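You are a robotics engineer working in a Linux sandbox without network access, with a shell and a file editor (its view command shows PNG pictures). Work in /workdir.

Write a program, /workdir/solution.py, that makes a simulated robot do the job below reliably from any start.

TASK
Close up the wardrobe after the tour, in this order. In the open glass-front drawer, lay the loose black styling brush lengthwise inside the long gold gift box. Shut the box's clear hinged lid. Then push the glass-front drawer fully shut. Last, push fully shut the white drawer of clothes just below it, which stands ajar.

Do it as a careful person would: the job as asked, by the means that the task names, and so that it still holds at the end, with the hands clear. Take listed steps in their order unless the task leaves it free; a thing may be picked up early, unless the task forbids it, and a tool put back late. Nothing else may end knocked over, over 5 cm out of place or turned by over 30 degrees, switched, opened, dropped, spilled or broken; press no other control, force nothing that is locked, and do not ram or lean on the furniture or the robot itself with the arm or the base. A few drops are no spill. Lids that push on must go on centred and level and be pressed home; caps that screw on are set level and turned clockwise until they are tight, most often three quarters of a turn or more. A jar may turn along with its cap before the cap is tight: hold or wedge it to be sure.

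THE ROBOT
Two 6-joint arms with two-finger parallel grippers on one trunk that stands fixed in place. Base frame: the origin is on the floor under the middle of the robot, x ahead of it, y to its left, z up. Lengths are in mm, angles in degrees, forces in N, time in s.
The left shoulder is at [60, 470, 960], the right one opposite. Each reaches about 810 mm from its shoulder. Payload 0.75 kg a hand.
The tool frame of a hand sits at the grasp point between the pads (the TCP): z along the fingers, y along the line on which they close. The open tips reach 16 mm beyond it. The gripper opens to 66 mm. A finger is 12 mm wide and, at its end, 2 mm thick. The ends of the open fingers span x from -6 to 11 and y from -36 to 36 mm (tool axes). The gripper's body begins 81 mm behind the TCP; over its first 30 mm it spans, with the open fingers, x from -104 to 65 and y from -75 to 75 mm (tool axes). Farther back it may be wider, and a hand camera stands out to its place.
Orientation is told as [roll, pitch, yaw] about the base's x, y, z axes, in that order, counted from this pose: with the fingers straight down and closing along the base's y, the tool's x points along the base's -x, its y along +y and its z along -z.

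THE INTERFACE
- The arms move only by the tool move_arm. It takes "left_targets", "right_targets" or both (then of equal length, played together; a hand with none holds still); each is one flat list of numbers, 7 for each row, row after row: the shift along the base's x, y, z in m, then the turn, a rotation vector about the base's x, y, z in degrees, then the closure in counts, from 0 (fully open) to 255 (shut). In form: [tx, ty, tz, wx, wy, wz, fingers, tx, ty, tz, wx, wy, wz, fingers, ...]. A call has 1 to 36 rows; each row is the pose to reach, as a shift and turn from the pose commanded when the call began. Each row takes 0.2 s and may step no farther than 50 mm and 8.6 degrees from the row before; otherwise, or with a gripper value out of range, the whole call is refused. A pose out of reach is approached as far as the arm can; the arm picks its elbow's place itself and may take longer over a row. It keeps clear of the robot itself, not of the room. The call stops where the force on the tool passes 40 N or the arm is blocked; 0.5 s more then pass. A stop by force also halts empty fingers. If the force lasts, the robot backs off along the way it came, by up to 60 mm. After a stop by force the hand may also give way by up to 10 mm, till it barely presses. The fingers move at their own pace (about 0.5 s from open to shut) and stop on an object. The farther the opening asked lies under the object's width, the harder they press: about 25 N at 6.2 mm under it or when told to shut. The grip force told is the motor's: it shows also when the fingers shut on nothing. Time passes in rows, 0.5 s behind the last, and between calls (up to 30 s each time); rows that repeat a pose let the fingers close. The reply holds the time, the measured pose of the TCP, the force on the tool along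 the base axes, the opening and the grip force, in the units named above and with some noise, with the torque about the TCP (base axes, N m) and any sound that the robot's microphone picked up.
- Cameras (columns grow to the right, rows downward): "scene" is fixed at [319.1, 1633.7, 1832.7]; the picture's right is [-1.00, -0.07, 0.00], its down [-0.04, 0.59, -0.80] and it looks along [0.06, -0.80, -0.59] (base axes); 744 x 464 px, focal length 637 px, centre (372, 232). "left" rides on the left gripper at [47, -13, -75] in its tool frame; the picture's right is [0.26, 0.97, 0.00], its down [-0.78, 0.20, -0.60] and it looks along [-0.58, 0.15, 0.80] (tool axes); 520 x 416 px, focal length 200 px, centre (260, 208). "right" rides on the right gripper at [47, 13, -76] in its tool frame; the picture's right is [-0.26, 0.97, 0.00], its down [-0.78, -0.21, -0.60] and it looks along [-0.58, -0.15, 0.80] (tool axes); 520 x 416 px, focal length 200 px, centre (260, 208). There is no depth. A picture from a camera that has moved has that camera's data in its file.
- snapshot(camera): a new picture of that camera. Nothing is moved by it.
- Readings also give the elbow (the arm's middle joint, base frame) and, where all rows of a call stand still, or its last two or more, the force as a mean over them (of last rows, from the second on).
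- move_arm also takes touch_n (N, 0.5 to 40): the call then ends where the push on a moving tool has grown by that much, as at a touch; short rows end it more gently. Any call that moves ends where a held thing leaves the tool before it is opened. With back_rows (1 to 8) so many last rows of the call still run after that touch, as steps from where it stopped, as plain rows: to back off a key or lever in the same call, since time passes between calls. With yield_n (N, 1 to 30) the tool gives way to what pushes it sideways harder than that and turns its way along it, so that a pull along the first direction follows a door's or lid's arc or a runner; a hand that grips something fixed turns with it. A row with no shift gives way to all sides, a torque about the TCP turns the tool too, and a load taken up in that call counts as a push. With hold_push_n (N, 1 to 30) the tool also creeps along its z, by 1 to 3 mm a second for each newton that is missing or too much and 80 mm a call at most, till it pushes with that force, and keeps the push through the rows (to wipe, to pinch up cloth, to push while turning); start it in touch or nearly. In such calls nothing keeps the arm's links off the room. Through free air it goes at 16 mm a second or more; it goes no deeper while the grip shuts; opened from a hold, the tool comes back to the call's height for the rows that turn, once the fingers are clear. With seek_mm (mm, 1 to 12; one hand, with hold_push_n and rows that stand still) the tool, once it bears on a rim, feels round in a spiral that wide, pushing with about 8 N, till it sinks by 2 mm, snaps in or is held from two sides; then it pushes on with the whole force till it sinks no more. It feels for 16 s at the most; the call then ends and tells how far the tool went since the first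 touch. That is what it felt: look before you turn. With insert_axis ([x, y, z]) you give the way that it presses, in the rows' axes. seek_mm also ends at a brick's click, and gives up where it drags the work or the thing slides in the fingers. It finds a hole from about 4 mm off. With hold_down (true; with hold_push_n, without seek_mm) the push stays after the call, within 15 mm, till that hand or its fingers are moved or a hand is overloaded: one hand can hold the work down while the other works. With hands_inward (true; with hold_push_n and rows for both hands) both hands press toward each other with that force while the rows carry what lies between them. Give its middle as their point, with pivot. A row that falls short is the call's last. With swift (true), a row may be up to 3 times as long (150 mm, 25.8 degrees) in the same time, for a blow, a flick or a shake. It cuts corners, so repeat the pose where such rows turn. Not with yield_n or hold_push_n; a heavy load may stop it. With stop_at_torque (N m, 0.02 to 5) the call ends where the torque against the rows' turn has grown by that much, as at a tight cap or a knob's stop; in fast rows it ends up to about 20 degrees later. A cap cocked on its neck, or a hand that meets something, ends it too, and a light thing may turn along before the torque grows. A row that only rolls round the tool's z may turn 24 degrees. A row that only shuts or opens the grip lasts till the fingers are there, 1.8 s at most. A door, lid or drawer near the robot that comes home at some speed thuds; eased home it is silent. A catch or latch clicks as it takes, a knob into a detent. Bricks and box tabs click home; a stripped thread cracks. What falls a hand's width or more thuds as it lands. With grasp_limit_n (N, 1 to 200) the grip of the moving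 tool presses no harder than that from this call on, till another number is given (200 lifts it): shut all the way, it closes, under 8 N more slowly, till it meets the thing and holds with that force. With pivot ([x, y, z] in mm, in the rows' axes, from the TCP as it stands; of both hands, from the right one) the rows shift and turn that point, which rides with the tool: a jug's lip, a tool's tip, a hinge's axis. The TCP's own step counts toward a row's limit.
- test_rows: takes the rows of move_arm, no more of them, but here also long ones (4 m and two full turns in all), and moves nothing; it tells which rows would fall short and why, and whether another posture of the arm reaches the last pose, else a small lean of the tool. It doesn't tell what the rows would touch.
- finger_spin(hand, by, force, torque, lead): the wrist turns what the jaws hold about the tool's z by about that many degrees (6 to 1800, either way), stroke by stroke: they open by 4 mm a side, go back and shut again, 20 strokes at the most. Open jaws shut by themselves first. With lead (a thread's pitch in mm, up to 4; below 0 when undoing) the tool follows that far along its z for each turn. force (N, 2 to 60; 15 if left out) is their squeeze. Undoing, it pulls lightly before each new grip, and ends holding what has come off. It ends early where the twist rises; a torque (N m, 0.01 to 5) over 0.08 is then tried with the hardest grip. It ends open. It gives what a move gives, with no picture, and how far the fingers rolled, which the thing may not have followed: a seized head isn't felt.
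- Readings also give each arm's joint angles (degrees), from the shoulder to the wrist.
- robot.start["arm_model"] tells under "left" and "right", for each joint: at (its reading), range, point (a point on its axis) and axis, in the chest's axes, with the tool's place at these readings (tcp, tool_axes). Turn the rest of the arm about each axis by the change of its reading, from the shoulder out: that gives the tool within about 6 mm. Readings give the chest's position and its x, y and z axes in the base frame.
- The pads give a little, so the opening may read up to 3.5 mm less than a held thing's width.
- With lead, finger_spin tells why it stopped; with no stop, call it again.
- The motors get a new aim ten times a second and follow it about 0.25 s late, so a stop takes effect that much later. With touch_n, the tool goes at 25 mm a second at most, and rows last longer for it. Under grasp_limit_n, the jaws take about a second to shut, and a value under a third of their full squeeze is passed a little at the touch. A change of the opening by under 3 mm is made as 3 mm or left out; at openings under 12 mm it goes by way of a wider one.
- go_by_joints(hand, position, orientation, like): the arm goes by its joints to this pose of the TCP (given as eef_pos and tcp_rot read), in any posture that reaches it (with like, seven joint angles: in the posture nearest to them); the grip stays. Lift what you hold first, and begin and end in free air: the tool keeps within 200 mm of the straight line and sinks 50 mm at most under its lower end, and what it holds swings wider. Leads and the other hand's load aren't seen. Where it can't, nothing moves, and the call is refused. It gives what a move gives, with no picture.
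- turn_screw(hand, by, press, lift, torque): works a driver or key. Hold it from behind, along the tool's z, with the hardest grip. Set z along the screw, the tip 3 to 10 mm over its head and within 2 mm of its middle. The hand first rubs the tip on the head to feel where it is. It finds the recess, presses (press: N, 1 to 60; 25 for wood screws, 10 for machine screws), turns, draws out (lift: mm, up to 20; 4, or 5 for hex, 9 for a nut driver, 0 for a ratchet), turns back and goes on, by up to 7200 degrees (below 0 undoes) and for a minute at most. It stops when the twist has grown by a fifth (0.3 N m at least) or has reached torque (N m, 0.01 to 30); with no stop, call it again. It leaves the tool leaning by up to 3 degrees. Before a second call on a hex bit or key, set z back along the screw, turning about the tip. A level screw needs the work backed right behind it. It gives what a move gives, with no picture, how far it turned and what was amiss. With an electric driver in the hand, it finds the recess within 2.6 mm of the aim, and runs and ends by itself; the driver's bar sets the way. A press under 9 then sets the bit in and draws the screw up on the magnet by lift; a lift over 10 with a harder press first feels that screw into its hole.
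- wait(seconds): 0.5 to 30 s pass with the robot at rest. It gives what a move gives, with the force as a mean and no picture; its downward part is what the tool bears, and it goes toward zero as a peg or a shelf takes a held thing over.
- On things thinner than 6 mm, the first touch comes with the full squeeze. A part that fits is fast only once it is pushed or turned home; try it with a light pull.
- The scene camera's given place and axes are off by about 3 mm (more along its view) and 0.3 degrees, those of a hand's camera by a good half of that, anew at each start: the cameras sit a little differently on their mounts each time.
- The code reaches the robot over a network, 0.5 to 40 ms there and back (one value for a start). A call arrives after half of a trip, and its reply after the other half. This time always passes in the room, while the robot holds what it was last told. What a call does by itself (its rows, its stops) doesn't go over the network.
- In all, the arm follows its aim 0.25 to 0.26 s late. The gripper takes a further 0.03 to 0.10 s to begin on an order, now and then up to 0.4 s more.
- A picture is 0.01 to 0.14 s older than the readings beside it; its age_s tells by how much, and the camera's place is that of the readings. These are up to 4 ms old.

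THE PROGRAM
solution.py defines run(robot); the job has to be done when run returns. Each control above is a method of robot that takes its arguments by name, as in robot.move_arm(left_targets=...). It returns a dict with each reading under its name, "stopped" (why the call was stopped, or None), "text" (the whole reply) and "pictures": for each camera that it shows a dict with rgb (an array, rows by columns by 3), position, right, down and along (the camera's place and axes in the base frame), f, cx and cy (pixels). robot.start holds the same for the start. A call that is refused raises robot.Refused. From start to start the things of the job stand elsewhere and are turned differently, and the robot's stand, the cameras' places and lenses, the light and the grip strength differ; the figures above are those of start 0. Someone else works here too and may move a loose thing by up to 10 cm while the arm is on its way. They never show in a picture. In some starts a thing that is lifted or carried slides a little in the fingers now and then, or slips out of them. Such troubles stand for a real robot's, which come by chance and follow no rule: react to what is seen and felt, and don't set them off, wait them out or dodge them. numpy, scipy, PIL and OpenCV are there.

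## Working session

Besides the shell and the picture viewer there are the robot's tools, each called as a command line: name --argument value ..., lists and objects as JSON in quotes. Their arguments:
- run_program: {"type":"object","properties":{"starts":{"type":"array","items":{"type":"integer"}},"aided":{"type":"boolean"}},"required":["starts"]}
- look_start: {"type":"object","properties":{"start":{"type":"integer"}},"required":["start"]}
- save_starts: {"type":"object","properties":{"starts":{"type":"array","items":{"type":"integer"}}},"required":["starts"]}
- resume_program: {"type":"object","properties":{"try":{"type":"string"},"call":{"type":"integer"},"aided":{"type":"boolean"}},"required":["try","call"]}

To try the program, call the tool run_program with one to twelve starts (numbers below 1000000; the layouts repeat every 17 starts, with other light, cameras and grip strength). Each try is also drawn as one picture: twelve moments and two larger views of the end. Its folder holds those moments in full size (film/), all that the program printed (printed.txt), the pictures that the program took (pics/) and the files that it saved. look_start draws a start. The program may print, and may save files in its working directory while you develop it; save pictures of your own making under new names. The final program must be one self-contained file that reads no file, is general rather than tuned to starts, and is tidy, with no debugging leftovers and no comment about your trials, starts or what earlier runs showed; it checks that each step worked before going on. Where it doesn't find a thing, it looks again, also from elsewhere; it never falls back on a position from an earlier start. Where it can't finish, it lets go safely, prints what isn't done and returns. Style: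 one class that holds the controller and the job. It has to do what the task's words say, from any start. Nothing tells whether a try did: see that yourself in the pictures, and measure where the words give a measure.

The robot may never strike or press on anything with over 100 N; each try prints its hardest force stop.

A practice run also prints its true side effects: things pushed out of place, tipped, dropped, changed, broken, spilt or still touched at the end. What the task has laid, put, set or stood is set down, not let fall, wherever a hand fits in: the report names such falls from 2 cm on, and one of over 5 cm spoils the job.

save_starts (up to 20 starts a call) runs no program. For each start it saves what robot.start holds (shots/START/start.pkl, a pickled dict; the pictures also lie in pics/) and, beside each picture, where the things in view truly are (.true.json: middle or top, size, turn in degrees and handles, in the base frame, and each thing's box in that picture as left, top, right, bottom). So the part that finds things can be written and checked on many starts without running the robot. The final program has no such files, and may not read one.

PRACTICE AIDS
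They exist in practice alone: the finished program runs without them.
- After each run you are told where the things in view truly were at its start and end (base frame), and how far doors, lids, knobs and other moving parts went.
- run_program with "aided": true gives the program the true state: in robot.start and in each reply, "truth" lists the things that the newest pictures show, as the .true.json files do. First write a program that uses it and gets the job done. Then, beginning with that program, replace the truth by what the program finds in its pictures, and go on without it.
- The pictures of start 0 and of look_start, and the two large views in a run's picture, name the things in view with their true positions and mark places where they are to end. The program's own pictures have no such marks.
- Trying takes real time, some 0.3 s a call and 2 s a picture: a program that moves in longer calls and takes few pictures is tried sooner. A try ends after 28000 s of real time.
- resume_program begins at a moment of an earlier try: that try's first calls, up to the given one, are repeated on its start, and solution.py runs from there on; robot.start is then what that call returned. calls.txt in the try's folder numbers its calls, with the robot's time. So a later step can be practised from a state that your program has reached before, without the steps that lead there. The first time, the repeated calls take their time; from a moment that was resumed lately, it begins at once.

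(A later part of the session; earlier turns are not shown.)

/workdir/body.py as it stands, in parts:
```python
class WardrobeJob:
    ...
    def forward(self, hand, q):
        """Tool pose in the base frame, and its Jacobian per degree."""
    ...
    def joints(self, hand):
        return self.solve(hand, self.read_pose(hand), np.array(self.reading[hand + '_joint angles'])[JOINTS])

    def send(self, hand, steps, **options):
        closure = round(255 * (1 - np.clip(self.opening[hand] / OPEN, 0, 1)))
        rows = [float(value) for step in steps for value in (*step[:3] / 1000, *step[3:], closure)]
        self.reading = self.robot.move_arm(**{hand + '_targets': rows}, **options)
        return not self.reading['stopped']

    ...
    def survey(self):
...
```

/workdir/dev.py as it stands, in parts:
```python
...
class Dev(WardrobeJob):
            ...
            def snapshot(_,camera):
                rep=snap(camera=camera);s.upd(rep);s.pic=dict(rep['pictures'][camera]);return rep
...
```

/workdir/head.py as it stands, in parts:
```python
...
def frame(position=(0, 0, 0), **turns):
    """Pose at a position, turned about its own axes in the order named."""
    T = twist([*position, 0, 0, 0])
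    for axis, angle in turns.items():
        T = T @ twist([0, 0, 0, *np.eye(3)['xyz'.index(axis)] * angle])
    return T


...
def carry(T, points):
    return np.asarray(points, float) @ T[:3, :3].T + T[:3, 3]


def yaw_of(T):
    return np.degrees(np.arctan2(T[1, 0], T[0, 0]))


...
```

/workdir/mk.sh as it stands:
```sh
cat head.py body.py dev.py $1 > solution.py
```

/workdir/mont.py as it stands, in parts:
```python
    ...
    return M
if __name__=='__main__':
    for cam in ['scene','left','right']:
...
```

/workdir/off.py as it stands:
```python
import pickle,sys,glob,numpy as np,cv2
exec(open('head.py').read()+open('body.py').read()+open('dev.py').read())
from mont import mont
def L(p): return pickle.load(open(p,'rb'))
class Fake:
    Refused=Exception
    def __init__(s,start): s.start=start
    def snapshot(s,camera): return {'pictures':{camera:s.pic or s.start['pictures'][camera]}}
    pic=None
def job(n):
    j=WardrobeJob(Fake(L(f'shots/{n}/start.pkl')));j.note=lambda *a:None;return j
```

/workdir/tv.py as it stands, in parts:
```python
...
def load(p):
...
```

View /workdir/runs/009_start0/film.png

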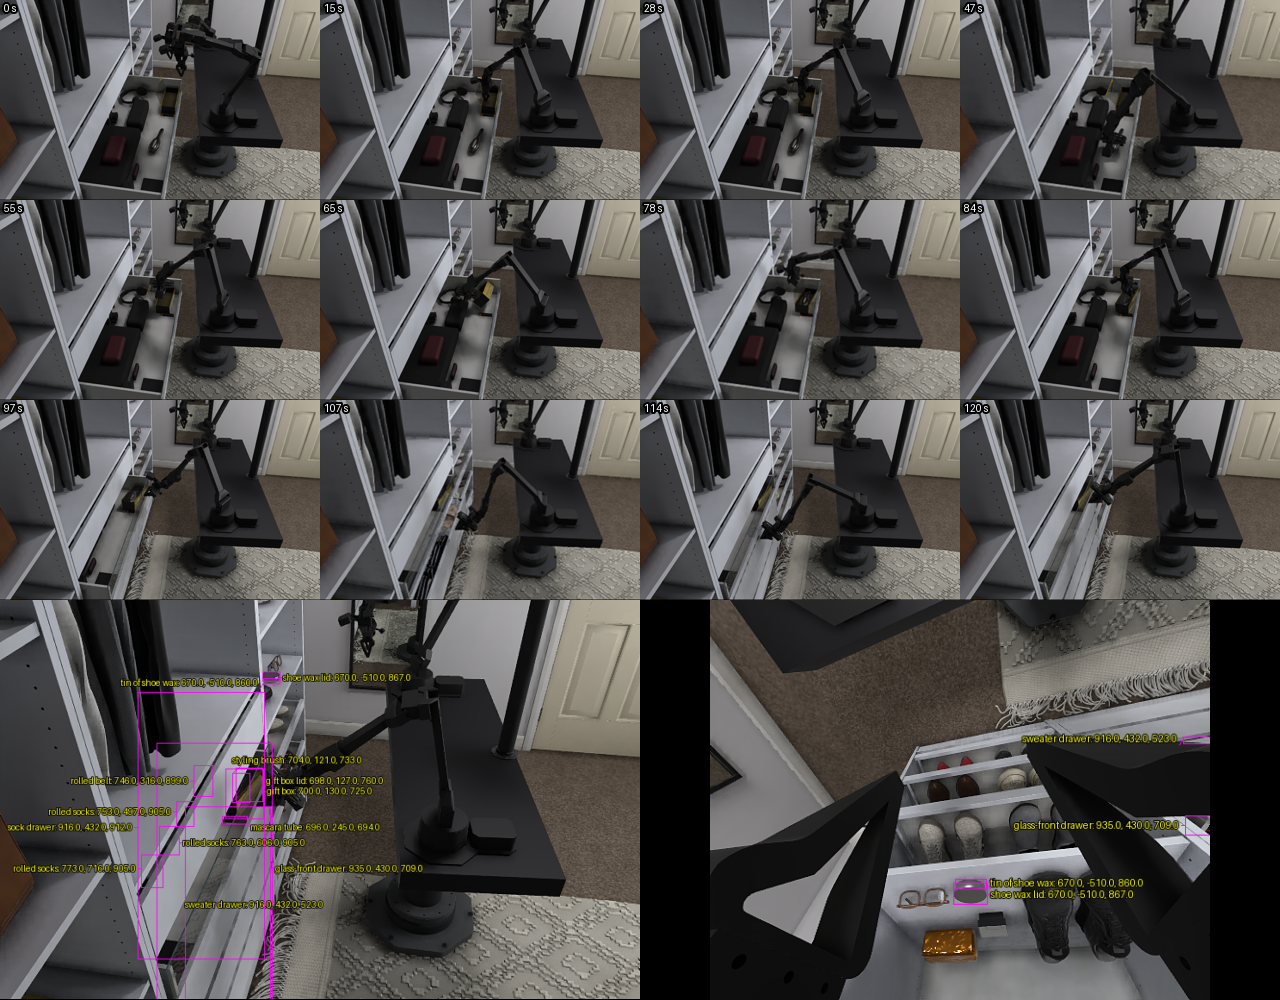

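```bash
cd /workdir && sed -i 's/peaks.,\[(an\[i\],round(sc\[i\],2))/peaks'"'"',[(int(an[i]),round(float(sc[i]),2))/' dev.py; for s in 4 5; do echo == $s; grep -v "out of reach" runs/009_start$s/printed.txt | sed 's/np.float64//g; s/the force on the tool//' | cut -c1-190; done
```

```text
== 4
  2 r box z911 sc 0.61 gl 0.055 sh 0.95 [69.4, -347.0, 0.1] true [62.2, -333.6, -0.4] off [0.7, 0.5, -13.3, 0.2, -1.3, -0.1]
  3 r box z875 sc 0.63 gl 0.000 sh 0.91 [69.0, -346.7, 0.1] true [62.2, -333.6, -0.4] off [-1.5, 0.7, -8.0, -0.2, -1.9, -0.0]
  4 r box z785 sc 0.55 gl 0.000 sh 1.00 [90.2, -348.6, -1.3] true [92.6, -338.7, -1.4] off [1.3, 0.7, -3.8, -0.2, -0.9, 0.1]
  > before push 9.0 [114.3, -348.8, 754.6] F [-9.5, -13.5, 5.4] w 65.9 q2 49.1 box [92.6, -338.7, -1.4] t0 lid 110.3 brush [94.0, 66.2, -75.4, 705.0] t0
  > after push 10.5 [133.9, -348.9, 755.1] F [-11.7, -14.9, 4.1] w 65.9 q2 50.9 box [99.7, -339.2, -0.4] t0 lid 115.6 brush [94.0, 66.2, -75.4, 705.0] t0
  5 r box z915 sc 0.49 gl 0.054 sh 0.91 [105.1, -355.7, -0.4] true [99.7, -339.2, -0.4] off [0.9, 2.0, -12.1, -0.1, -0.9, -0.1]
  6 l brush z884 sc 0.72 gl 0.052 sh 0.68 [91.4, 55.4, -70.4] true [94.0, 66.2, -75.4] off [-2.0, -0.4, 2.3, -0.2, -0.3, 0.1]
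PLAN direct True end -1.0 tilt 25 lean -0 room 18
  7 l brush z847 sc 0.74 gl 0.019 sh 0.87 [99.0, 63.7, -76.1] true [94.0, 66.2, -75.4] off [-1.7, -1.1, -1.2, 0.5, -0.9, 0.2]
  8 l brush z761 sc 0.85 gl 0.000 sh 0.85 [98.7, 63.1, -76.2] true [94.0, 66.2, -75.4] off [0.6, 0.4, -0.3, 0.3, -0.3, 0.0]
  9 l brush z717 sc 0.77 gl 0.000 sh 0.82 [98.4, 62.3, -76.4] true [94.0, 66.2, -75.4] off [2.0, 1.0, -0.2, 0.4, -0.4, -0.0]
  > before grip 33.1 [95.9, 78.6, 717.1] F [-9.7, 6.9, 8.0] w 65.9 q2 37.5 box [99.7, -339.2, -0.4] t0 lid 130.0 brush [94.0, 66.2, -75.4, 705.0] t0
  > lifted 36.2 [94.5, 78.1, 785.1] F [12.7, -6.1, -10.4] w 54.0 q2 26.5 box [99.7, -339.2, -0.4] t0 lid 130.0 brush [95.1, 65.3, -75.4, 774.0] t0
 10 held sh 0.78 w 54.0 [2.0, 1.4, 1.8, 0.7, 0.7, 0.0]
 11 held sh 0.67 w 54.0 [4.8, -0.2, 0.5, 0.1, 1.9, -0.1]
 11 l box z837 sc 0.17 gl 0.000 sh 0.00 False true [99.7, -339.2, -0.4] off [0.0, 0.0, 0.0, 0.0, 0.0, 0.0]
  > lay 100 47.5 [106.0, -373.7, 837.9] F [-2.4, 5.2, -9.2] w 54.0 q2 47.1 box [99.7, -339.2, -0.4] t0 lid 130.0 brush [108.0, -343.7, 89.6, 835.0] t3
 12 held sh 0.67 w 54.0 [0.1, 0.0, -0.4, 0.1, -0.1, -0.0]
 12 l box z842 sc 0.17 gl 0.000 sh 0.00 False true [99.7, -339.2, -0.4] off [0.0, 0.0, 0.0, 0.0, 0.0, 0.0]
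  > lay 100 49.3 [105.8, -376.6, 842.3] F [-14.7, 22.4, -1.9] w 54.0 q2 48.0 box [99.7, -339.2, -0.4] t0 lid 130.0 brush [107.1, -345.8, 89.6, 839.0] t1
 13 held sh 0.66 w 54.0 [0.2, 0.1, -0.4, -0.6, 0.1, 0.1]
 13 l box z789 sc 0.24 gl 0.000 sh 0.77 [96.3, -350.0, 0.0] true [99.7, -339.2, -0.4] off [0.6, 1.7, -2.2, -0.8, -0.1, -0.3]
  > lay 45 51.6 [103.9, -376.9, 789.3] F [-13.6, 22.8, 2.4] w 54.0 q2 52.8 box [99.7, -339.2, -0.4] t0 lid 130.0 brush [108.2, -346.7, 89.6, 784.0] t2
 14 held sh 0.44 w 54.0 [-0.1, -0.1, -0.1, 0.5, 0.3, 0.2]
 14 l box z744 sc 0.22 gl 0.000 sh 0.87 [96.3, -350.0, -0.2] true [99.7, -339.2, -0.4] off [1.3, 1.4, -2.2, -0.6, 0.2, -0.5]
  > lay 0 53.1 [96.9, -372.3, 744.8] F [3.8, -5.4, 3.9] w 54.0 q2 55.6 box [99.7, -339.2, -0.4] t0 lid 130.0 brush [100.8, -342.2, 90.6, 739.0] t2
  > released 55.0 [96.6, -372.4, 744.6] F [3.4, -6.5, -0.1] w 61.9 q2 55.6 box [99.7, -339.2, -0.4] t0 lid 130.0 brush [105.9, -342.9, 86.6, 725.0] t0
 15 l box z862 sc 0.78 gl 0.043 sh 0.81 [96.0, -350.0, -0.6] true [99.7, -339.2, -0.4] off [3.4, 0.3, -4.8, -0.4, 0.6, -0.9]
 16 r box z901 sc 0.51 gl 0.051 sh 0.93 [105.3, -355.5, -0.4] true [99.7, -339.2, -0.4] off [0.9, 1.5, -11.6, -0.0, -1.0, -0.1]
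LID true 130.0 peaks [((0.0), (0.5)), ((10.0), (0.5)), ((72.0), (0.5))]
  > arc 68.9 [176.9, -359.8, 834.1] F [11.1, 10.8, -6.2] w 0.0 q2 41.4 box [99.7, -339.2, -0.4] t0 lid 99.9 brush [105.9, -342.9, 86.6, 725.0] t0
  > arc 70.6 [125.7, -356.2, 839.5] F [-11.8, -13.7, 0.6] w 0.0 q2 40.4 box [99.7, -339.2, -0.4] t0 lid 65.3 brush [105.9, -342.9, 86.6, 725.0] t0
  > arc 72.8 [86.0, -353.5, 777.5] F [-7.8, -9.7, 4.3] w 0.0 q2 49.4 box [99.7, -339.2, -0.4] t0 lid 2.7 brush [107.0, -343.8, 87.6, 725.0] t0
  > pressed 74.9 [86.1, -352.0, 776.8] F [-0.9, -3.8, 10.2] w 0.0 q2 49.5 box [99.7, -339.2, -0.4] t0 lid 2.2 brush [106.9, -342.8, 87.6, 725.0] t0
 17 r box z901 sc 0.44 gl 0.044 sh 0.45 False true [99.7, -339.2, -0.4] off [0.0, 0.0, 0.0, 0.0, 0.0, 0.0]
 18 r box z942 sc 0.40 gl 0.044 sh 0.40 False true [99.7, -339.2, -0.4] off [0.0, 0.0, 0.0, 0.0, 0.0, 0.0]
 19 r box z927 sc 0.42 gl 0.068 sh 0.71 [96.7, -355.5, -0.2] true [99.7, -339.2, -0.4] off [1.7, -2.5, 4.1, 0.1, 0.4, 0.2]
LID true 2.6 peaks [((0.0), (0.5)), ((2.0), (0.5)), ((4.0), (0.5)), ((6.0), (0.5)), ((8.0), (0.5)), ((10.0), (0.5)), ((12.0), (0.5)), ((14.0), (0.5)), ((16.0), (0.5)), ((18.0), (0.5)), ((76.
  > push 87.9 [-5.7, -58.4, 829.6] F [-24.0, 11.7, 11.0] w 0.0 q2 2.8 glass 354.3 low None
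  > push 90.3 [104.3, -62.4, 819.6] F [-26.0, 6.5, 11.0] w 0.0 q2 15.7 glass 239.8 low None
  > push 92.5 [210.5, -63.9, 815.2] F [-23.0, 0.3, 9.0] w 0.0 q2 28.1 glass 131.1 low None
  > push 94.6 [316.2, -65.9, 813.8] F [-31.9, 2.0, 10.4] w 0.0 q2 39.4 glass 24.7 low 90.0
  !! 96.8 left [610.9, 226.0, 812.5] [-1.7, 1.2, 0.0] stopped in row 9 (left hand):  passed its limit at 43 N (the readings are  ['heard: thud']
  > home 96.8 [340.7, -65.8, 812.5] F [-1.7, 1.2, 0.0] w 0.0 q2 42.3 glass -0.0 low 90.0
  !! 97.9 left [611.1, 225.6, 812.4] [2.4, -1.0, 1.0] stopped in row 2 (left hand):  changed by as much as was asked; the comman []
  > home 97.9 [341.0, -66.1, 812.4] F [2.4, -1.0, 1.0] w 0.0 q2 42.3 glass -0.0 low 90.0
  > push 107.9 [239.7, 138.2, 639.0] F [-10.0, 0.1, 10.6] w 0.0 q2 58.4 glass 0.0 low 90.0
  > push 109.0 [271.7, 139.1, 631.3] F [-12.2, 0.3, 12.2] w 0.0 q2 60.5 glass 0.0 low 71.2
  > push 110.3 [309.6, 139.2, 627.2] F [-15.8, 0.9, 12.1] w 0.0 q2 63.0 glass 0.0 low 33.6
  !! 113.2 left [626.0, 432.2, 622.2] [2.6, -2.2, -1.3] stopped in row 11 (left hand):  changed by as much as was asked; the comma ['heard: thud']
  > home 113.2 [343.2, 141.0, 622.2] F [2.6, -2.2, -1.3] w 0.0 q2 65.8 glass 0.0 low -0.0
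  !! 114.2 left [626.3, 432.1, 620.1] [10.3, -1.1, -6.3] stopped in row 2 (left hand):  changed by as much as was asked; the comman []
  > home 114.2 [343.5, 140.9, 620.1] F [10.3, -1.1, -6.3] w 0.0 q2 66.0 glass 0.0 low -0.0
== 5
  2 r box z904 sc 0.65 gl 0.054 sh 0.98 [66.5, -368.8, -0.7] true [62.8, -334.3, 0.4] off [-2.3, 0.5, -7.3, -0.2, -1.8, 1.8]
  3 r box z878 sc 0.59 gl 0.000 sh 0.89 [66.2, -369.2, -1.0] true [62.8, -334.3, 0.4] off [-3.8, 2.2, -5.5, -0.5, -2.2, 1.4]
  4 r box z788 sc 0.33 gl 0.000 sh 0.68 [66.0, -369.1, -1.3] true [62.8, -334.3, 0.4] off [-4.7, 0.7, -3.2, 0.0, -2.4, 1.0]
  > before push 13.9 [90.3, -369.8, 755.1] F [10.2, 11.4, -7.1] w 65.9 q2 36.8 box [62.8, -334.3, 0.4] t0 lid 110.0 brush [124.8, 14.2, -91.6, 705.0] t0
  > after push 16.3 [135.9, -365.7, 756.7] F [-12.3, -11.9, 4.7] w 65.9 q2 41.2 box [91.9, -331.6, -0.6] t8 lid 130.0 brush [124.8, 14.2, -91.6, 705.0] t0
  5 r box z907 sc 0.55 gl 0.043 sh 0.88 [91.3, -372.6, -0.7] true [87.8, -333.5, -0.6] off [-3.2, -2.5, -7.2, 1.0, -1.3, 1.3]
  6 r box z873 sc 0.63 gl 0.000 sh 0.93 [91.2, -373.1, -1.1] true [87.8, -333.5, -0.6] off [-4.3, 0.0, -3.9, 0.5, -1.7, 0.8]
  7 r box z786 sc 0.36 gl 0.000 sh 0.76 [91.2, -373.3, -1.2] true [87.8, -333.5, -0.6] off [-5.2, -0.4, -1.3, 0.8, -2.1, 0.6]
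  > before push 25.3 [116.9, -373.1, 754.9] F [-9.4, -11.5, 4.6] w 65.9 q2 38.4 box [87.8, -333.5, -0.6] t0 lid 130.0 brush [124.8, 14.2, -91.6, 705.0] t0
  > after push 26.7 [133.6, -372.4, 753.5] F [-12.3, -11.5, 4.1] w 65.9 q2 40.3 box [93.9, -332.7, -1.6] t0 lid 130.0 brush [124.8, 14.2, -91.6, 705.0] t0
  8 r box z905 sc 0.62 gl 0.042 sh 0.86 [97.5, -373.7, -0.8] true [94.9, -332.8, -1.6] off [-2.5, -2.9, -6.8, 1.2, -1.2, 1.3]
  9 l brush z894 sc 0.72 gl 0.055 sh 0.66 [130.9, -34.7, -86.1] true [124.8, 14.2, -91.6] off [4.8, -1.3, -2.7, 0.3, 1.5, 0.8]
PLAN direct False end 1.0 tilt 15 lean -15 room 16
 10 l brush z851 sc 0.74 gl 0.000 sh 0.69 [124.9, -36.3, -86.4] true [124.8, 14.2, -91.6] off [2.7, -0.1, -1.7, -0.2, 0.9, -0.4]
 11 l brush z764 sc 0.67 gl 0.000 sh 0.81 [124.5, -35.2, -87.7] true [124.8, 14.2, -91.6] off [8.0, -3.1, -1.9, 0.5, 1.9, -2.4]
 12 l brush z720 sc 0.61 gl 0.000 sh 0.68 [124.9, -33.9, -88.1] true [124.8, 14.2, -91.6] off [16.8, -4.7, -4.1, 1.2, 4.1, -2.9]
  > before grip 48.4 [124.6, -11.2, 719.5] F [-2.3, 0.5, 20.1] w 65.3 q2 33.1 box [94.9, -332.8, -1.6] t0 lid 130.0 brush [124.8, 14.2, -91.6, 705.0] t0
  > lifted 51.1 [114.4, -3.0, 773.1] F [4.8, -3.1, -12.9] w 51.5 q2 22.2 box [94.9, -332.8, -1.6] t0 lid 130.0 brush [114.2, 23.7, -92.6, 761.0] t3
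 13 held sh 0.55 w 51.5 [2.0, -0.7, 0.5, -2.5, -1.7, 2.4]
 14 held sh 0.54 w 51.5 [0.1, -0.4, -0.2, -0.6, 0.0, -0.0]
  > aside 54.9 [115.1, 46.6, 719.6] F [8.2, -3.8, -15.7] w 51.5 q2 30.1 box [94.9, -332.8, -1.6] t0 lid 130.0 brush [113.4, 72.8, -96.6, 706.0] t2
 15 l brush z895 sc 0.73 gl 0.056 sh 0.68 [120.5, 25.9, -90.9] true [113.5, 73.8, -96.6] off [5.3, -2.4, -3.8, 0.5, 1.3, 1.0]
PLAN direct False end 1.0 tilt 15 lean -10 room 19
 16 l brush z853 sc 0.76 gl 0.003 sh 0.90 [113.3, 40.5, -94.2] true [113.5, 73.8, -96.6] off [-3.0, -0.9, -3.8, 0.1, -1.7, 0.4]
 17 l brush z763 sc 0.75 gl 0.000 sh 0.86 [113.0, 40.8, -94.1] true [113.5, 73.8, -96.6] off [1.2, -2.0, -4.2, 0.2, -0.4, 0.4]
 18 l brush z716 sc 0.61 gl 0.000 sh 0.64 [112.4, 40.8, -93.8] true [113.5, 73.8, -96.6] off [2.0, -3.8, -2.9, 0.4, 0.1, 0.4]
  > before grip 72.3 [112.2, 63.7, 717.2] F [7.2, -1.7, -5.6] w 65.9 q2 30.1 box [94.9, -332.8, -1.6] t0 lid 130.0 brush [113.5, 73.8, -96.6, 705.0] t0
  > lifted 75.2 [112.1, 62.3, 786.5] F [-1.8, 0.4, -12.1] w 50.7 q2 16.2 box [94.9, -332.8, -1.6] t0 lid 130.0 brush [110.7, 78.9, -95.6, 772.0] t4
 19 held sh 0.85 w 50.7 [-1.6, -0.9, -1.0, -0.9, 3.3, 0.2]
 20 held sh 0.86 w 50.7 [1.2, -0.4, -1.3, -0.8, -0.4, -0.1]
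  > aside 86.1 [94.3, 59.7, 723.0] F [-10.7, 6.0, 6.4] w 50.7 q2 38.9 box [94.9, -332.8, -1.6] t0 lid 130.0 brush [102.7, 123.3, 88.4, 713.0] t4
 21 l brush z893 sc 0.79 gl 0.055 sh 0.69 [106.3, 81.2, 87.4] true [103.7, 123.3, 89.4] off [2.0, 0.8, -0.7, -0.2, 0.7, 1.2]
PLAN direct True end 1.0 tilt 35 lean 3 room 14
 22 l brush z852 sc 0.81 gl 0.000 sh 0.90 [100.8, 81.1, 90.1] true [103.7, 123.3, 89.4] off [5.6, 1.1, -4.0, -0.3, 1.1, -0.2]
 23 l brush z762 sc 0.89 gl 0.000 sh 0.83 [100.4, 81.5, 90.0] true [103.7, 123.3, 89.4] off [4.4, 3.3, -6.0, -0.7, 0.5, -0.1]
 24 l brush z713 sc 0.66 gl 0.000 sh 0.70 [100.1, 81.7, 90.0] true [103.7, 123.3, 89.4] off [4.8, 4.2, -4.6, -0.9, 1.3, 0.0]
  > before grip 108.4 [101.1, 57.3, 713.7] F [-7.5, 8.2, 8.3] w 65.8 q2 45.3 box [94.9, -332.8, -1.6] t0 lid 130.0 brush [103.7, 123.3, 89.4, 705.0] t0
  > lifted 111.5 [100.1, 56.5, 779.4] F [10.6, -9.1, -12.7] w 52.0 q2 35.6 box [94.9, -332.8, -1.6] t0 lid 130.0 brush [104.8, 124.2, 88.4, 772.0] t1
 25 held sh 0.84 w 52.0 [4.2, -1.4, -3.0, 1.1, 9.9, -1.3]
 26 held sh 0.83 w 51.7 [-0.2, 0.2, -0.4, 1.2, 0.3, 0.1]
 26 l box z838 sc 0.16 gl 0.000 sh 0.00 False true [94.9, -332.8, -1.6] off [0.0, 0.0, 0.0, 0.0, 0.0, 0.0]
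  > lay 100 123.2 [99.6, -345.4, 838.9] F [-4.7, 4.6, -7.5] w 51.7 q2 47.8 box [94.9, -332.8, -1.6] t0 lid 130.0 brush [98.9, -333.0, -93.6, 839.0] t11
 27 held sh 0.81 w 51.7 [0.0, -0.0, 0.1, 0.4, -0.2, 0.0]
 27 l box z842 sc 0.16 gl 0.000 sh 0.00 False true [94.9, -332.8, -1.6] off [0.0, 0.0, 0.0, 0.0, 0.0, 0.0]
  > lay 100 124.9 [98.6, -344.0, 842.8] F [1.5, -1.9, -9.0] w 51.7 q2 46.9 box [94.9, -332.8, -1.6] t0 lid 130.0 brush [97.9, -331.9, -93.6, 843.0] t12
 28 held sh 0.84 w 51.7 [-0.0, -0.1, 0.0, 0.1, -0.3, 0.1]
 28 l box z788 sc 0.41 gl 0.000 sh 0.85 [94.6, -373.0, 1.7] true [94.9, -332.8, -1.6] off [1.0, 0.6, -2.1, -0.3, -0.4, -0.3]
  > lay 45 128.3 [98.4, -341.5, 788.8] F [-11.4, 15.1, 6.2] w 51.7 q2 52.9 box [94.9, -332.8, -1.6] t0 lid 130.0 brush [97.0, -330.9, -93.6, 787.0] t11
 29 held sh 0.65 w 51.7 [0.0, 0.6, 0.1, 2.6, -0.9, 0.1]
 29 l box z744 sc 0.33 gl 0.000 sh 1.00 [94.1, -372.1, 2.1] true [91.8, -333.6, -0.6] off [3.3, -0.6, -0.9, -0.2, -0.1, -0.2]
  > lay 0 133.0 [96.0, -344.8, 744.7] F [2.4, 0.5, 6.4] w 51.7 q2 57.9 box [91.8, -333.6, -0.6] t1 lid 130.0 brush [93.9, -332.7, -90.6, 744.0] t12
  > released 135.1 [98.1, -345.1, 748.1] F [-4.4, 6.0, 3.9] w 57.4 q2 57.7 box [92.8, -333.7, -1.6] t0 lid 130.0 brush [91.7, -336.6, -93.6, 725.0] t0
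 30 l box z844 sc 0.88 gl 0.064 sh 0.81 [93.1, -371.8, 1.4] true [84.0, -329.3, -2.6] off [3.5, -7.9, -0.8, 1.7, -0.3, -0.6]
 31 r box z899 sc 0.70 gl 0.043 sh 0.89 [87.4, -368.9, -2.5] true [84.0, -329.3, -2.6] off [-2.6, -3.1, -7.3, 1.3, -1.3, 1.4]
LID true 130.0 peaks [((0.0), (0.32)), ((22.0), (0.39)), ((76.0), (0.5))]
  > arc 150.1 [161.0, -372.5, 834.9] F [15.2, 12.4, -7.2] w 0.0 q2 37.1 box [84.0, -329.3, -2.6] t0 lid 99.1 brush [82.9, -332.2, -95.6, 725.0] t0
  > arc 151.8 [105.8, -369.5, 834.3] F [15.0, 12.9, -4.3] w 0.0 q2 33.0 box [84.0, -329.3, -2.6] t0 lid 10.0 brush [82.9, -332.2, -95.6, 725.0] t0
  > arc 154.0 [66.8, -369.3, 779.2] F [2.9, 2.3, 5.5] w 0.0 q2 37.7 box [84.0, -329.3, -2.6] t0 lid 2.6 brush [82.9, -332.2, -95.6, 725.0] t0
  !! 156.2 right [330.8, -132.1, 766.8] [2.9, -0.8, 12.5]  ['heard: click']
  > pressed 156.2 [66.2, -369.4, 773.2] F [2.9, -0.8, 12.5] w 0.0 q2 38.3 box [84.0, -329.3, -2.6] t0 lid -0.0 brush [82.9, -332.2, -95.6, 725.0] t0
 32 r box z909 sc 0.51 gl 0.041 sh 0.81 [90.2, -367.5, -2.7] true [84.0, -329.3, -2.6] off [-3.1, -2.9, -9.7, 1.2, -1.6, 1.5]
LID true -0.0 peaks [((0.0), (0.36)), ((18.0), (0.43)), ((76.0), (0.5))]
  > push 166.5 [-4.8, 45.2, 828.6] F [-25.6, 10.5, 11.6] w 0.0 q2 0.3 glass 338.2 low None
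  > push 168.9 [106.3, 45.3, 819.6] F [-24.4, 7.8, 12.5] w 0.0 q2 12.9 glass 223.2 low None
  > push 171.1 [211.2, 46.3, 815.0] F [-26.4, 6.9, 12.9] w 0.0 q2 24.7 glass 116.9 low None
  > push 173.3 [318.9, 45.5, 813.0] F [-31.7, 7.8, 9.8] w 0.0 q2 35.5 glass 9.2 low 90.0
  !! 174.7 left [578.5, 289.0, 812.0] [0.6, -2.2, 0.4] stopped in row 5 (left hand):  passed its limit at 47 N (the readings are  ['heard: thud']
  > home 174.7 [327.9, 43.9, 812.0] F [0.6, -2.2, 0.4] w 0.3 q2 36.5 glass -0.0 low 90.0
  !! 175.8 left [578.7, 288.2, 811.1] [2.7, -3.3, -0.6] stopped in row 2 (left hand):  changed by as much as was asked; the comman []
  > home 175.8 [328.1, 43.1, 811.1] F [2.7, -3.3, -0.6] w 0.2 q2 36.6 glass -0.0 low 90.0
  > push 185.8 [237.7, 239.5, 648.0] F [-8.1, -0.2, 10.6] w 0.0 q2 56.3 glass -0.0 low 90.0
  > push 187.0 [262.8, 239.8, 645.7] F [-10.8, -1.5, 16.9] w 0.0 q2 57.3 glass -0.0 low 73.8
  > push 188.4 [304.8, 240.9, 643.3] F [-12.6, -1.9, 22.0] w 0.0 q2 58.9 glass -0.0 low 41.2
  !! 191.6 left [586.9, 486.4, 643.2] [-6.3, -1.4, 5.8] stopped in row 13 (left hand):  passed its limit at 40 N (the readings are []
  > home 191.6 [344.9, 240.8, 643.2] F [-6.3, -1.4, 5.8] w 0.0 q2 60.5 glass -0.0 low 1.3
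  !! 192.7 left [586.9, 486.4, 643.3] [-4.4, -1.0, 5.0] stopped in row 2 (left hand):  changed by as much as was asked; the comman []
  > home 192.7 [344.9, 240.8, 643.3] F [-4.4, -1.0, 5.0] w 0.0 q2 60.5 glass -0.0 low 1.2
```

```bash
cd /workdir && cat mont.py && cat > pv.py <<'EOF'
import sys,pickle,numpy as np,cv2
def tile(path,scale=1.0,ov=True):
    d=pickle.load(open(path,'rb'));im=np.ascontiguousarray(d['pic']['rgb'][:,:,::-1])
    g=(np.clip(im/255.*1.0,0,1)**0.7*255).astype(np.uint8)
    im=cv2.resize(g,None,fx=scale,fy=scale,interpolation=cv2.INTER_CUBIC)
    if ov:
      for c in d['calls']:
        px,tg,seen,good=c[:4]
        for p,s,g in zip(px,seen,good):
            if np.abs(p).max()<3000: cv2.circle(im,tuple((p*scale).astype(int).tolist()),1,(0,255,0) if g else (0,0,255) if s else (255,128,0),-1)
    cv2.putText(im,path.split('/')[-2][:11]+' '+path[-7:-4]+' '+d['caller'],(3,14),0,.45,(0,255,255),1)
    return im
if __name__=='__main__':
    a=sys.argv[1:];scale=float(a.pop(0));cols=int(a.pop(0));ims=[];ov=True
    for x in a:
        if x=='raw': ov=False
        elif not x.isdigit(): run=x
        else: ims.append(tile('runs/%s/p%03d.pkl'%(run,int(x)),scale,ov))
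    h=max(i.shape[0] for i in ims);w=max(i.shape[1] for i in ims)
    out=np.zeros((h*-(-len(ims)//cols),w*cols,3),np.uint8)
    for k,i in enumerate(ims): out[k//cols*h:k//cols*h+i.shape[0],k%cols*w:k%cols*w+i.shape[1]]=i
    cv2.imwrite('v.png',out)
EOF
python pv.py 1.0 3 009_start0 13 14 15 009_start4 11 13 14 009_start5 12 25 28
```

```text
import pickle,sys,numpy as np,cv2
def mont(ims,cols):
    h=max(i.shape[0] for i in ims);w=max(i.shape[1] for i in ims)
    rows=(len(ims)+cols-1)//cols
    M=np.zeros((rows*h,cols*w,3),np.uint8)
    for k,i in enumerate(ims):
        r,c=divmod(k,cols);M[r*h:r*h+i.shape[0],c*w:c*w+i.shape[1]]=i
    return M
if __name__=='__main__':
    for cam in ['scene','left','right']:
        for g,ss in enumerate([range(0,6),range(6,12),range(12,17)]):
            ims=[]
            for s in ss:
                d=pickle.load(open(f'shots/{s}/start.pkl','rb'))
                im=d['pictures'][cam]['rgb'][:,:,::-1].copy()
                cv2.putText(im,str(s),(5,20),0,0.7,(0,255,255),2)
                ims.append(im)
            cv2.imwrite(f'view/{cam}{g}.png',mont(ims,2 if cam=='scene' else 3))
```

View /workdir/v.png

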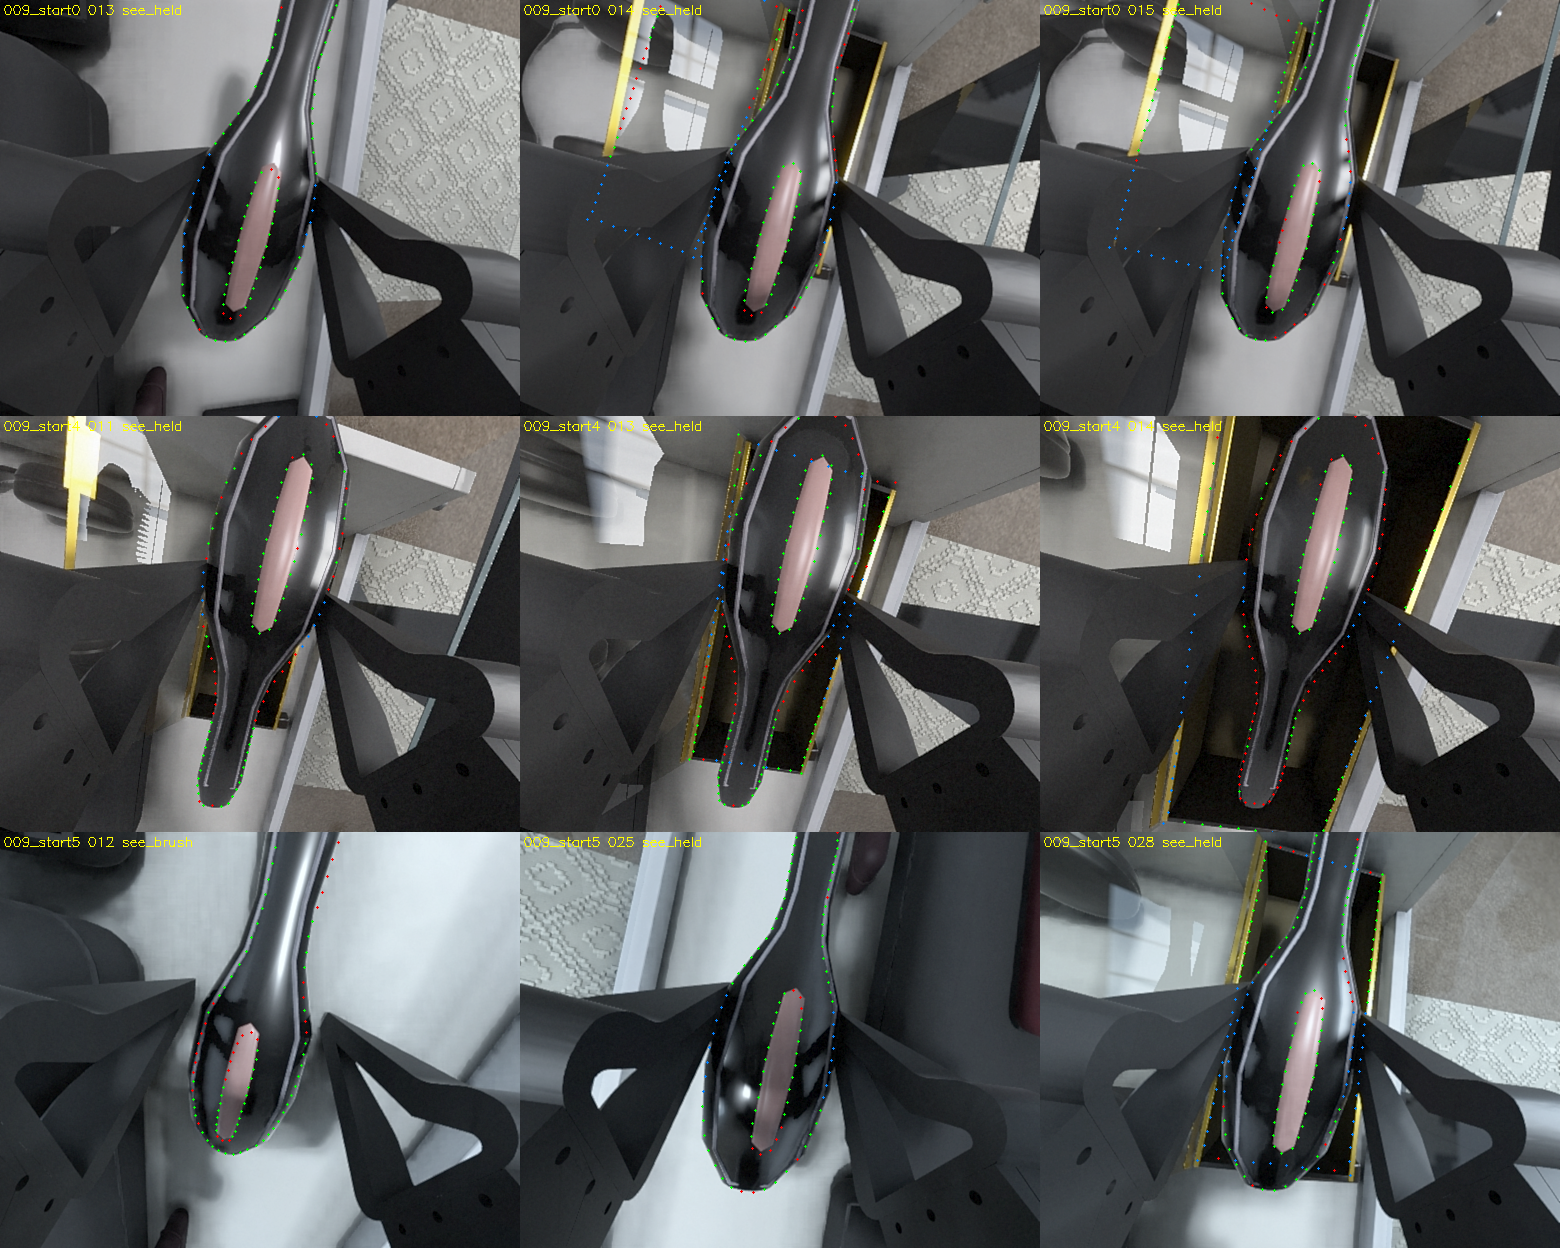

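```bash
cd /workdir && cat > fr.py <<'EOF'
from off import *
np.set_printoptions(precision=2,suppress=True,linewidth=170)
j=job(0);print(j.chains['left']['limits'],j.chains['left']['points'],j.chains['left']['axes'],j.chains['left']['at'],sep='\n')
for run in ('009_start0','009_start4','009_start5'):
    j=job(int(run.split('start')[1]));A={'left':[],'right':[]}
    for p in sorted(glob.glob('runs/%s/p*.pkl'%run)):
        d=L(p);h=d['cam']
        if h=='scene':continue
        j.reading=d['reading'];q=j.joints(h);T,J=j.forward(h,q)
        w=np.r_[np.array(j.reading[h+'_contact_force']),j.reading[h+'_torque']]
        J=J.copy();J[:3]*=180/np.pi/1000
        A[h].append(J.T@w)
    for h in A:
        if A[h]: print(run,h,len(A[h]),np.percentile(np.abs(A[h]),[30,50,80],axis=0),sep='\n')
EOF
python fr.py; sed -n 100,135p runs/009_start0/calls.txt | cut -c1-200; grep "out of reach" runs/009_start0/printed.txt | head -3
```

```text
[[-175.  175.]
 [-104.   70.]
 [   2.  178.]
 [-175.  175.]
 [-105.  126.]
 [-175.  175.]]
[[  60.   470.   912.1]
 [  60.   470.   960.1]
 [   2.5  482.3 1260.3]
 [ 195.2  441.2 1294.5]
 [ 291.6  420.6 1311.7]
 [ 291.   420.6 1207. ]]
[[ 0.    0.   -1.  ]
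 [ 0.21  0.98  0.  ]
 [ 0.21  0.98  0.  ]
 [-0.96  0.21 -0.17]
 [ 0.21  0.98 -0.  ]
 [ 0.01 -0.    1.  ]]
[ 12.04 -22.31 102.43   0.05 100.21  12.07]
009_start0
left
24
[[0.34 0.9  2.03 0.15 1.15 0.04]
 [0.58 1.54 4.02 0.28 2.61 0.04]
 [1.06 2.11 5.34 0.55 3.24 0.09]]
009_start4
left
15
[[0.34 2.03 2.43 0.25 0.6  0.03]
 [0.51 2.85 3.16 0.34 1.13 0.05]
 [0.96 4.11 4.82 0.42 3.15 0.05]]
009_start4
right
8
[[0.29 1.82 5.29 0.09 3.19 0.03]
 [0.82 1.89 5.42 0.33 3.79 0.03]
 [1.68 2.32 5.56 0.55 3.98 0.05]]
009_start5
left
27
[[0.3  1.01 1.75 0.15 0.41 0.06]
 [0.55 2.03 2.52 0.25 0.83 0.08]
 [0.88 3.61 4.   0.49 2.25 0.1 ]]
009_start5
right
9
[[0.29 1.27 4.97 0.1  2.76 0.01]
 [0.69 1.3  5.1  0.12 3.13 0.02]
 [1.06 1.7  5.18 0.3  3.27 0.05]]
100 94.4 s move_arm
101 94.5 s snapshot
102 96.6 s move_arm
103 96.6 s snapshot
104 98.9 s move_arm
105 99.0 s snapshot
106 100.2 s move_arm
107 100.2 s snapshot
108 101.1 s move_arm
109 101.2 s snapshot
110 101.2 s snapshot
111 104.5 s move_arm
112 104.5 s snapshot
113 105.9 s move_arm
114 107.0 s move_arm
115 107.9 s move_arm
116 108.9 s move_arm
117 109.6 s move_arm
118 109.6 s snapshot
119 110.8 s move_arm
120 110.8 s snapshot
121 112.1 s move_arm
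122 112.2 s snapshot
123 113.5 s move_arm
124 113.5 s snapshot
125 115.3 s move_arm
126 115.3 s snapshot
127 116.4 s move_arm
128 116.4 s snapshot
129 117.6 s move_arm
130 117.6 s snapshot
131 120.1 s move_arm
132 120.2 s snapshot
  !! 104.5 left [539.0, 397.5, 825.4] [11.3, -1.2, -11.4]  ['left hand out of reach, approached as far as the arm can: row 13 (row 13: joint 4 at its end (1 is at the shou']
  !! 105.9 left [541.1, 405.1, 754.9] [-8.5, 1.3, 9.3]  ['left hand out of reach, approached as far as the arm can: row 4 (row 4: joint 4 at its end (1 is at the should']
  !! 107.0 left [542.4, 412.6, 704.4] [-7.6, -1.3, 10.9]  ['left hand out of reach, approached as far as the arm can: row 3 (row 3: joint 4 at its end (1 is at the should']
```

```bash
cd /workdir && cat > x1.py <<'EOF'
def run(robot):
    j=Dev(robot);j.opening['left']=0
    j.drawer=frame((0,0,0),z=-5)
    print(j.reading['left_joint angles'])
    ax=j.drawer[:3,0].tolist()
    def show():
        r=j.reading;print(r['text'][:900].replace('\n',' | ').split('right_eef')[0]);print([l for l in r['text'].split('\n') if 'right_' not in l and 'left_' not in l and 'chest' not in l]);j.robot.snapshot(camera='scene');print('GLASS',j.T['glass-front drawer']['now'])
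    for f in (10,20,30,30):
        try:
            j.send('left',[np.zeros(6)]*10,hold_push_n=f,insert_axis=ax);show()
        except robot.Refused as e: print('refused',e)
EOF
sh mk.sh x1.py
```

```text
(no output)
```

resume_program --try "009_start0" --call 107 --aided true

```text
start 0: the program ran to its end; ended at 105 s after 8 calls; force stops 7, the hardest at 40 N; side effects: none; picture: runs/010_start0/film.png
truly, at the start (base frame, mm): styling brush middle [409.0, 519.0, 705.0], turned -105.0 degrees; gift box middle [347.0, 149.0, 717.0], turned -95.0 degrees; gift box lid middle [410.0, 142.0, 794.0], turned to 110.0 degrees (shut 0.0, open 130.0); glass-front drawer middle [596.0, 461.0, 709.0], slid to 360.0 (shut 0.0, open 420.0); sweater drawer middle [827.0, 440.0, 523.0], slid to 90.0 (shut 0.0, open 420.0); headphones middle [607.0, 114.0, 722.0], turned -95.0 degrees; mascara tube middle [361.0, 276.0, 694.0], turned -94.0 degrees
truly, at the end (base frame, mm): styling brush middle [717.0, 120.0, 733.0], turned -100.0 degrees; gift box middle [713.0, 129.0, 725.0], turned -104.0 degrees; gift box lid middle [711.0, 125.0, 760.0], turned to 2.6 degrees (shut 0.0, open 130.0); glass-front drawer middle [948.0, 429.0, 709.0], slid to 6.2 (shut 0.0, open 420.0); sweater drawer middle [827.0, 440.0, 523.0], slid to 90.0 (shut 0.0, open 420.0); mascara tube middle [709.0, 244.0, 694.0], turned -94.0 degrees; rolled belt middle [746.0, 316.0, 899.0], turned -95.0 degrees; patterned scarf middle [713.0, 213.0, 613.0], its own corners (two of the hem, then the upper outer ends) [[611.0, 360.0, 629.0], [579.0, 88.0, 628.0], [827.0, 55.0, 610.0], [858.0, 314.0, 603.0]], the middle of its top edge [832.0, 173.0, 609.0], 33%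 lying open; vest top middle [776.0, 202.0, 603.0], its own corners (two of the hem, then the upper outer ends) [[593.0, 392.0, 599.0], [559.0, 22.0, 602.0], [954.0, 45.0, 600.0], [981.0, 323.0, 598.0]], the middle of its top edge [939.0, 187.0, 598.0], 97% lying open; battery case middle [894.0, 299.0, 728.0], turned -94.0 degrees; rolled socks middle [632.0, 437.0, 604.0], turned -93.0 degrees; rolled socks middle [753.0, 497.0, 905.0], turned -94.0 degrees; sock drawer middle [916.0, 432.0, 912.0], slid to 0.0 (shut 0.0, open 420.0); folded sweatshirt middle [729.0, 497.0, 561.0], turned -95.0 degrees; rolled socks middle [763.0, 606.0, 905.0], turned -101.0 degrees; shoe wax lid middle [670.0, -510.0, 867.0], turned -95.0 degrees
truly, parts that move: gift box lid turns from 0 (shut) to 130 (open) degrees: 110 at the start, 2 to 130 on the way, 2.6 at the end; glass-front drawer slides from 0 (shut) to 420 (open) mm: 360 at the start, 6.2 to 360 on the way, 6.2 at the end; sweater drawer slides from 0 (shut) to 420 (open) mm: 90 at the start, 90 to 90 on the way, 90 at the end; sock drawer slides from 0 (shut) to 420 (open) mm: 0 at the start, 0 to 0 on the way, 0 at the end
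e readings are from after the stop); the commanded pose is now the measured one']
GLASS 19.3
  !! 102.8 left [617.9, 209.1, 808.7] [9.6, -4.8, -2.9] stopped in row 4 (left hand): the force on the tool passed its limit at 40 N (the readings are  []
time: 102.8 | left_eef_pos: [617.9, 209.1, 808.7] | left_tcp_rot: [-0.9, -56.4, -4.7] | left_contact_force: [9.6, -4.8, -2.9] | left_mean force: [-11.58, 4.88, 2.74] | left_torque: [-0.23, 0.43, -0.21] | left_width: 0.0 | left_gripper_force: 0.0 | left_joint angles: [31.9, 44.2, 0.0, 91.3, -111.5, 23.2, 128.9] | left_elbow: [274.2, 337.0, 1134.1] | 
['time: 102.8', "left joints allow a turn about the tool's z of: [300.0, -40.0]", 'stops so far: 5, the hardest at 40 N', 'stopped in row 4 (left hand): the force on the tool passed its limit at 40 N (the readings are from after the stop); the commanded pose is now the measured one']
GLASS 14.0
  !! 104.1 left [623.2, 207.3, 810.6] [9.6, -4.6, -3.3] stopped in row 4 (left hand): the force on the tool passed its limit at 40 N (the readings are  []
time: 104.1 | left_eef_pos: [623.2, 207.3, 810.6] | left_tcp_rot: [-0.9, -56.2, -4.4] | left_contact_force: [9.6, -4.6, -3.3] | left_mean force: [-11.74, 6.39, 3.05] | left_torque: [-0.22, 0.32, -0.29] | left_width: 0.0 | left_gripper_force: 0.0 | left_joint angles: [31.8, 44.7, 0.0, 89.6, -108.3, 22.8, 125.7] | left_elbow: [276.2, 336.0, 1131.0] | 
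['time: 104.1', "left joints allow a turn about the tool's z of: [300.0, -50.0]", 'stops so far: 6, the hardest at 40 N', 'stopped in row 4 (left hand): the force on the tool passed its limit at 40 N (the readings are from after the stop); the commanded pose is now the measured one']
GLASS 10.1
  !! 105.3 left [626.6, 206.7, 809.6] [8.4, -4.7, -2.9] stopped in row 4 (left hand): the force on the tool passed its limit at 40 N (the readings are  []
time: 105.3 | left_eef_pos: [626.6, 206.7, 809.6] | left_tcp_rot: [-1.1, -56.0, -4.1] | left_contact_force: [8.4, -4.7, -2.9] | left_mean force: [-10.34, 5.37, 2.58] | left_torque: [-0.2, 0.26, -0.18] | left_width: 0.0 | left_gripper_force: 0.1 | left_joint angles: [31.6, 45.3, 0.0, 88.4, -106.5, 22.4, 123.9] | left_elbow: [276.8, 336.2, 1129.0] | 
['time: 105.3', "left joints allow a turn about the tool's z of: [300.0, -50.0]", 'stops so far: 7, the hardest at 40 N', 'stopped in row 4 (left hand): the force on the tool passed its limit at 40 N (the readings are from after the stop); the commanded pose is now the measured one']
GLASS 6.2
```

```bash
cd /workdir && python - <<'EOF'
from off import *
d=L('runs/009_start4/p022.pkl');
for k in ('sweater drawer','glass-front drawer','sock drawer','loungewear drawer'):
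    print(d['T'].get(k))
for n in range(17):
    j=job(n);j.survey();s=carry(inv(j.drawer),j.chains['left']['points'][1]);print(n,s.round(),round(yaw_of(j.drawer),1),end=' | ')
EOF
ls runs/009_start4/*.pkl | tail -3; python pv.py 1.0 3 009_start4 20 21 23 24 25 009_start0 26
```

```text
{'name': 'sweater drawer', 'centre': [787.0, 269.0, 523.0], 'handles': [[547.0, 284.0, 632.0]], 'moves': 'slides', 'axis': [-1.0, 0.06, 0.0], 'now': 90.0, 'shut_open': [0.0, 420.0]}
{'name': 'glass-front drawer', 'centre': [915.0, 260.0, 709.0], 'handles': [[631.0, 279.0, 826.0]], 'moves': 'slides', 'axis': [-1.0, 0.06, 0.0], 'now': 0.0, 'shut_open': [0.0, 420.0]}
{'name': 'sock drawer', 'centre': [877.0, 263.0, 912.0], 'handles': [[636.0, 278.0, 1021.0]], 'moves': 'slides', 'axis': [-1.0, 0.06, 0.0], 'now': 0.0, 'shut_open': [0.0, 420.0]}
None
0 [-259.  -18.  960.] -5.0 | 1 [-164.  258.  960.] 5.0 | 2 [-179.  306.  960.] 5.5 | 3 [-175.  277.  960.] 2.0 | 4 [-224.  144.  960.] -3.5 | 5 [-182.  247.  960.] 2.5 | 6 [-183.  279.  960.] 2.5 | 7 [-147.  257.  960.] 7.0 | 8 [-174.  246.  960.] 2.0 | 9 [-144.  215.  960.] 6.5 | 10 [-166.  247.  960.] 3.0 | 11 [-162.  301.  960.] 7.0 | 12 [-174.  277.  960.] 2.5 | 13 [-201.   64.  960.] -2.5 | 14 [-159.  296.  960.] 1.0 | 15 [-172.  214.  960.] 5.5 | 16 [-190.  240.  960.] 5.5 | runs/009_start4/p024.pkl
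runs/009_start4/p025.pkl
runs/009_start4/p026.pkl
```

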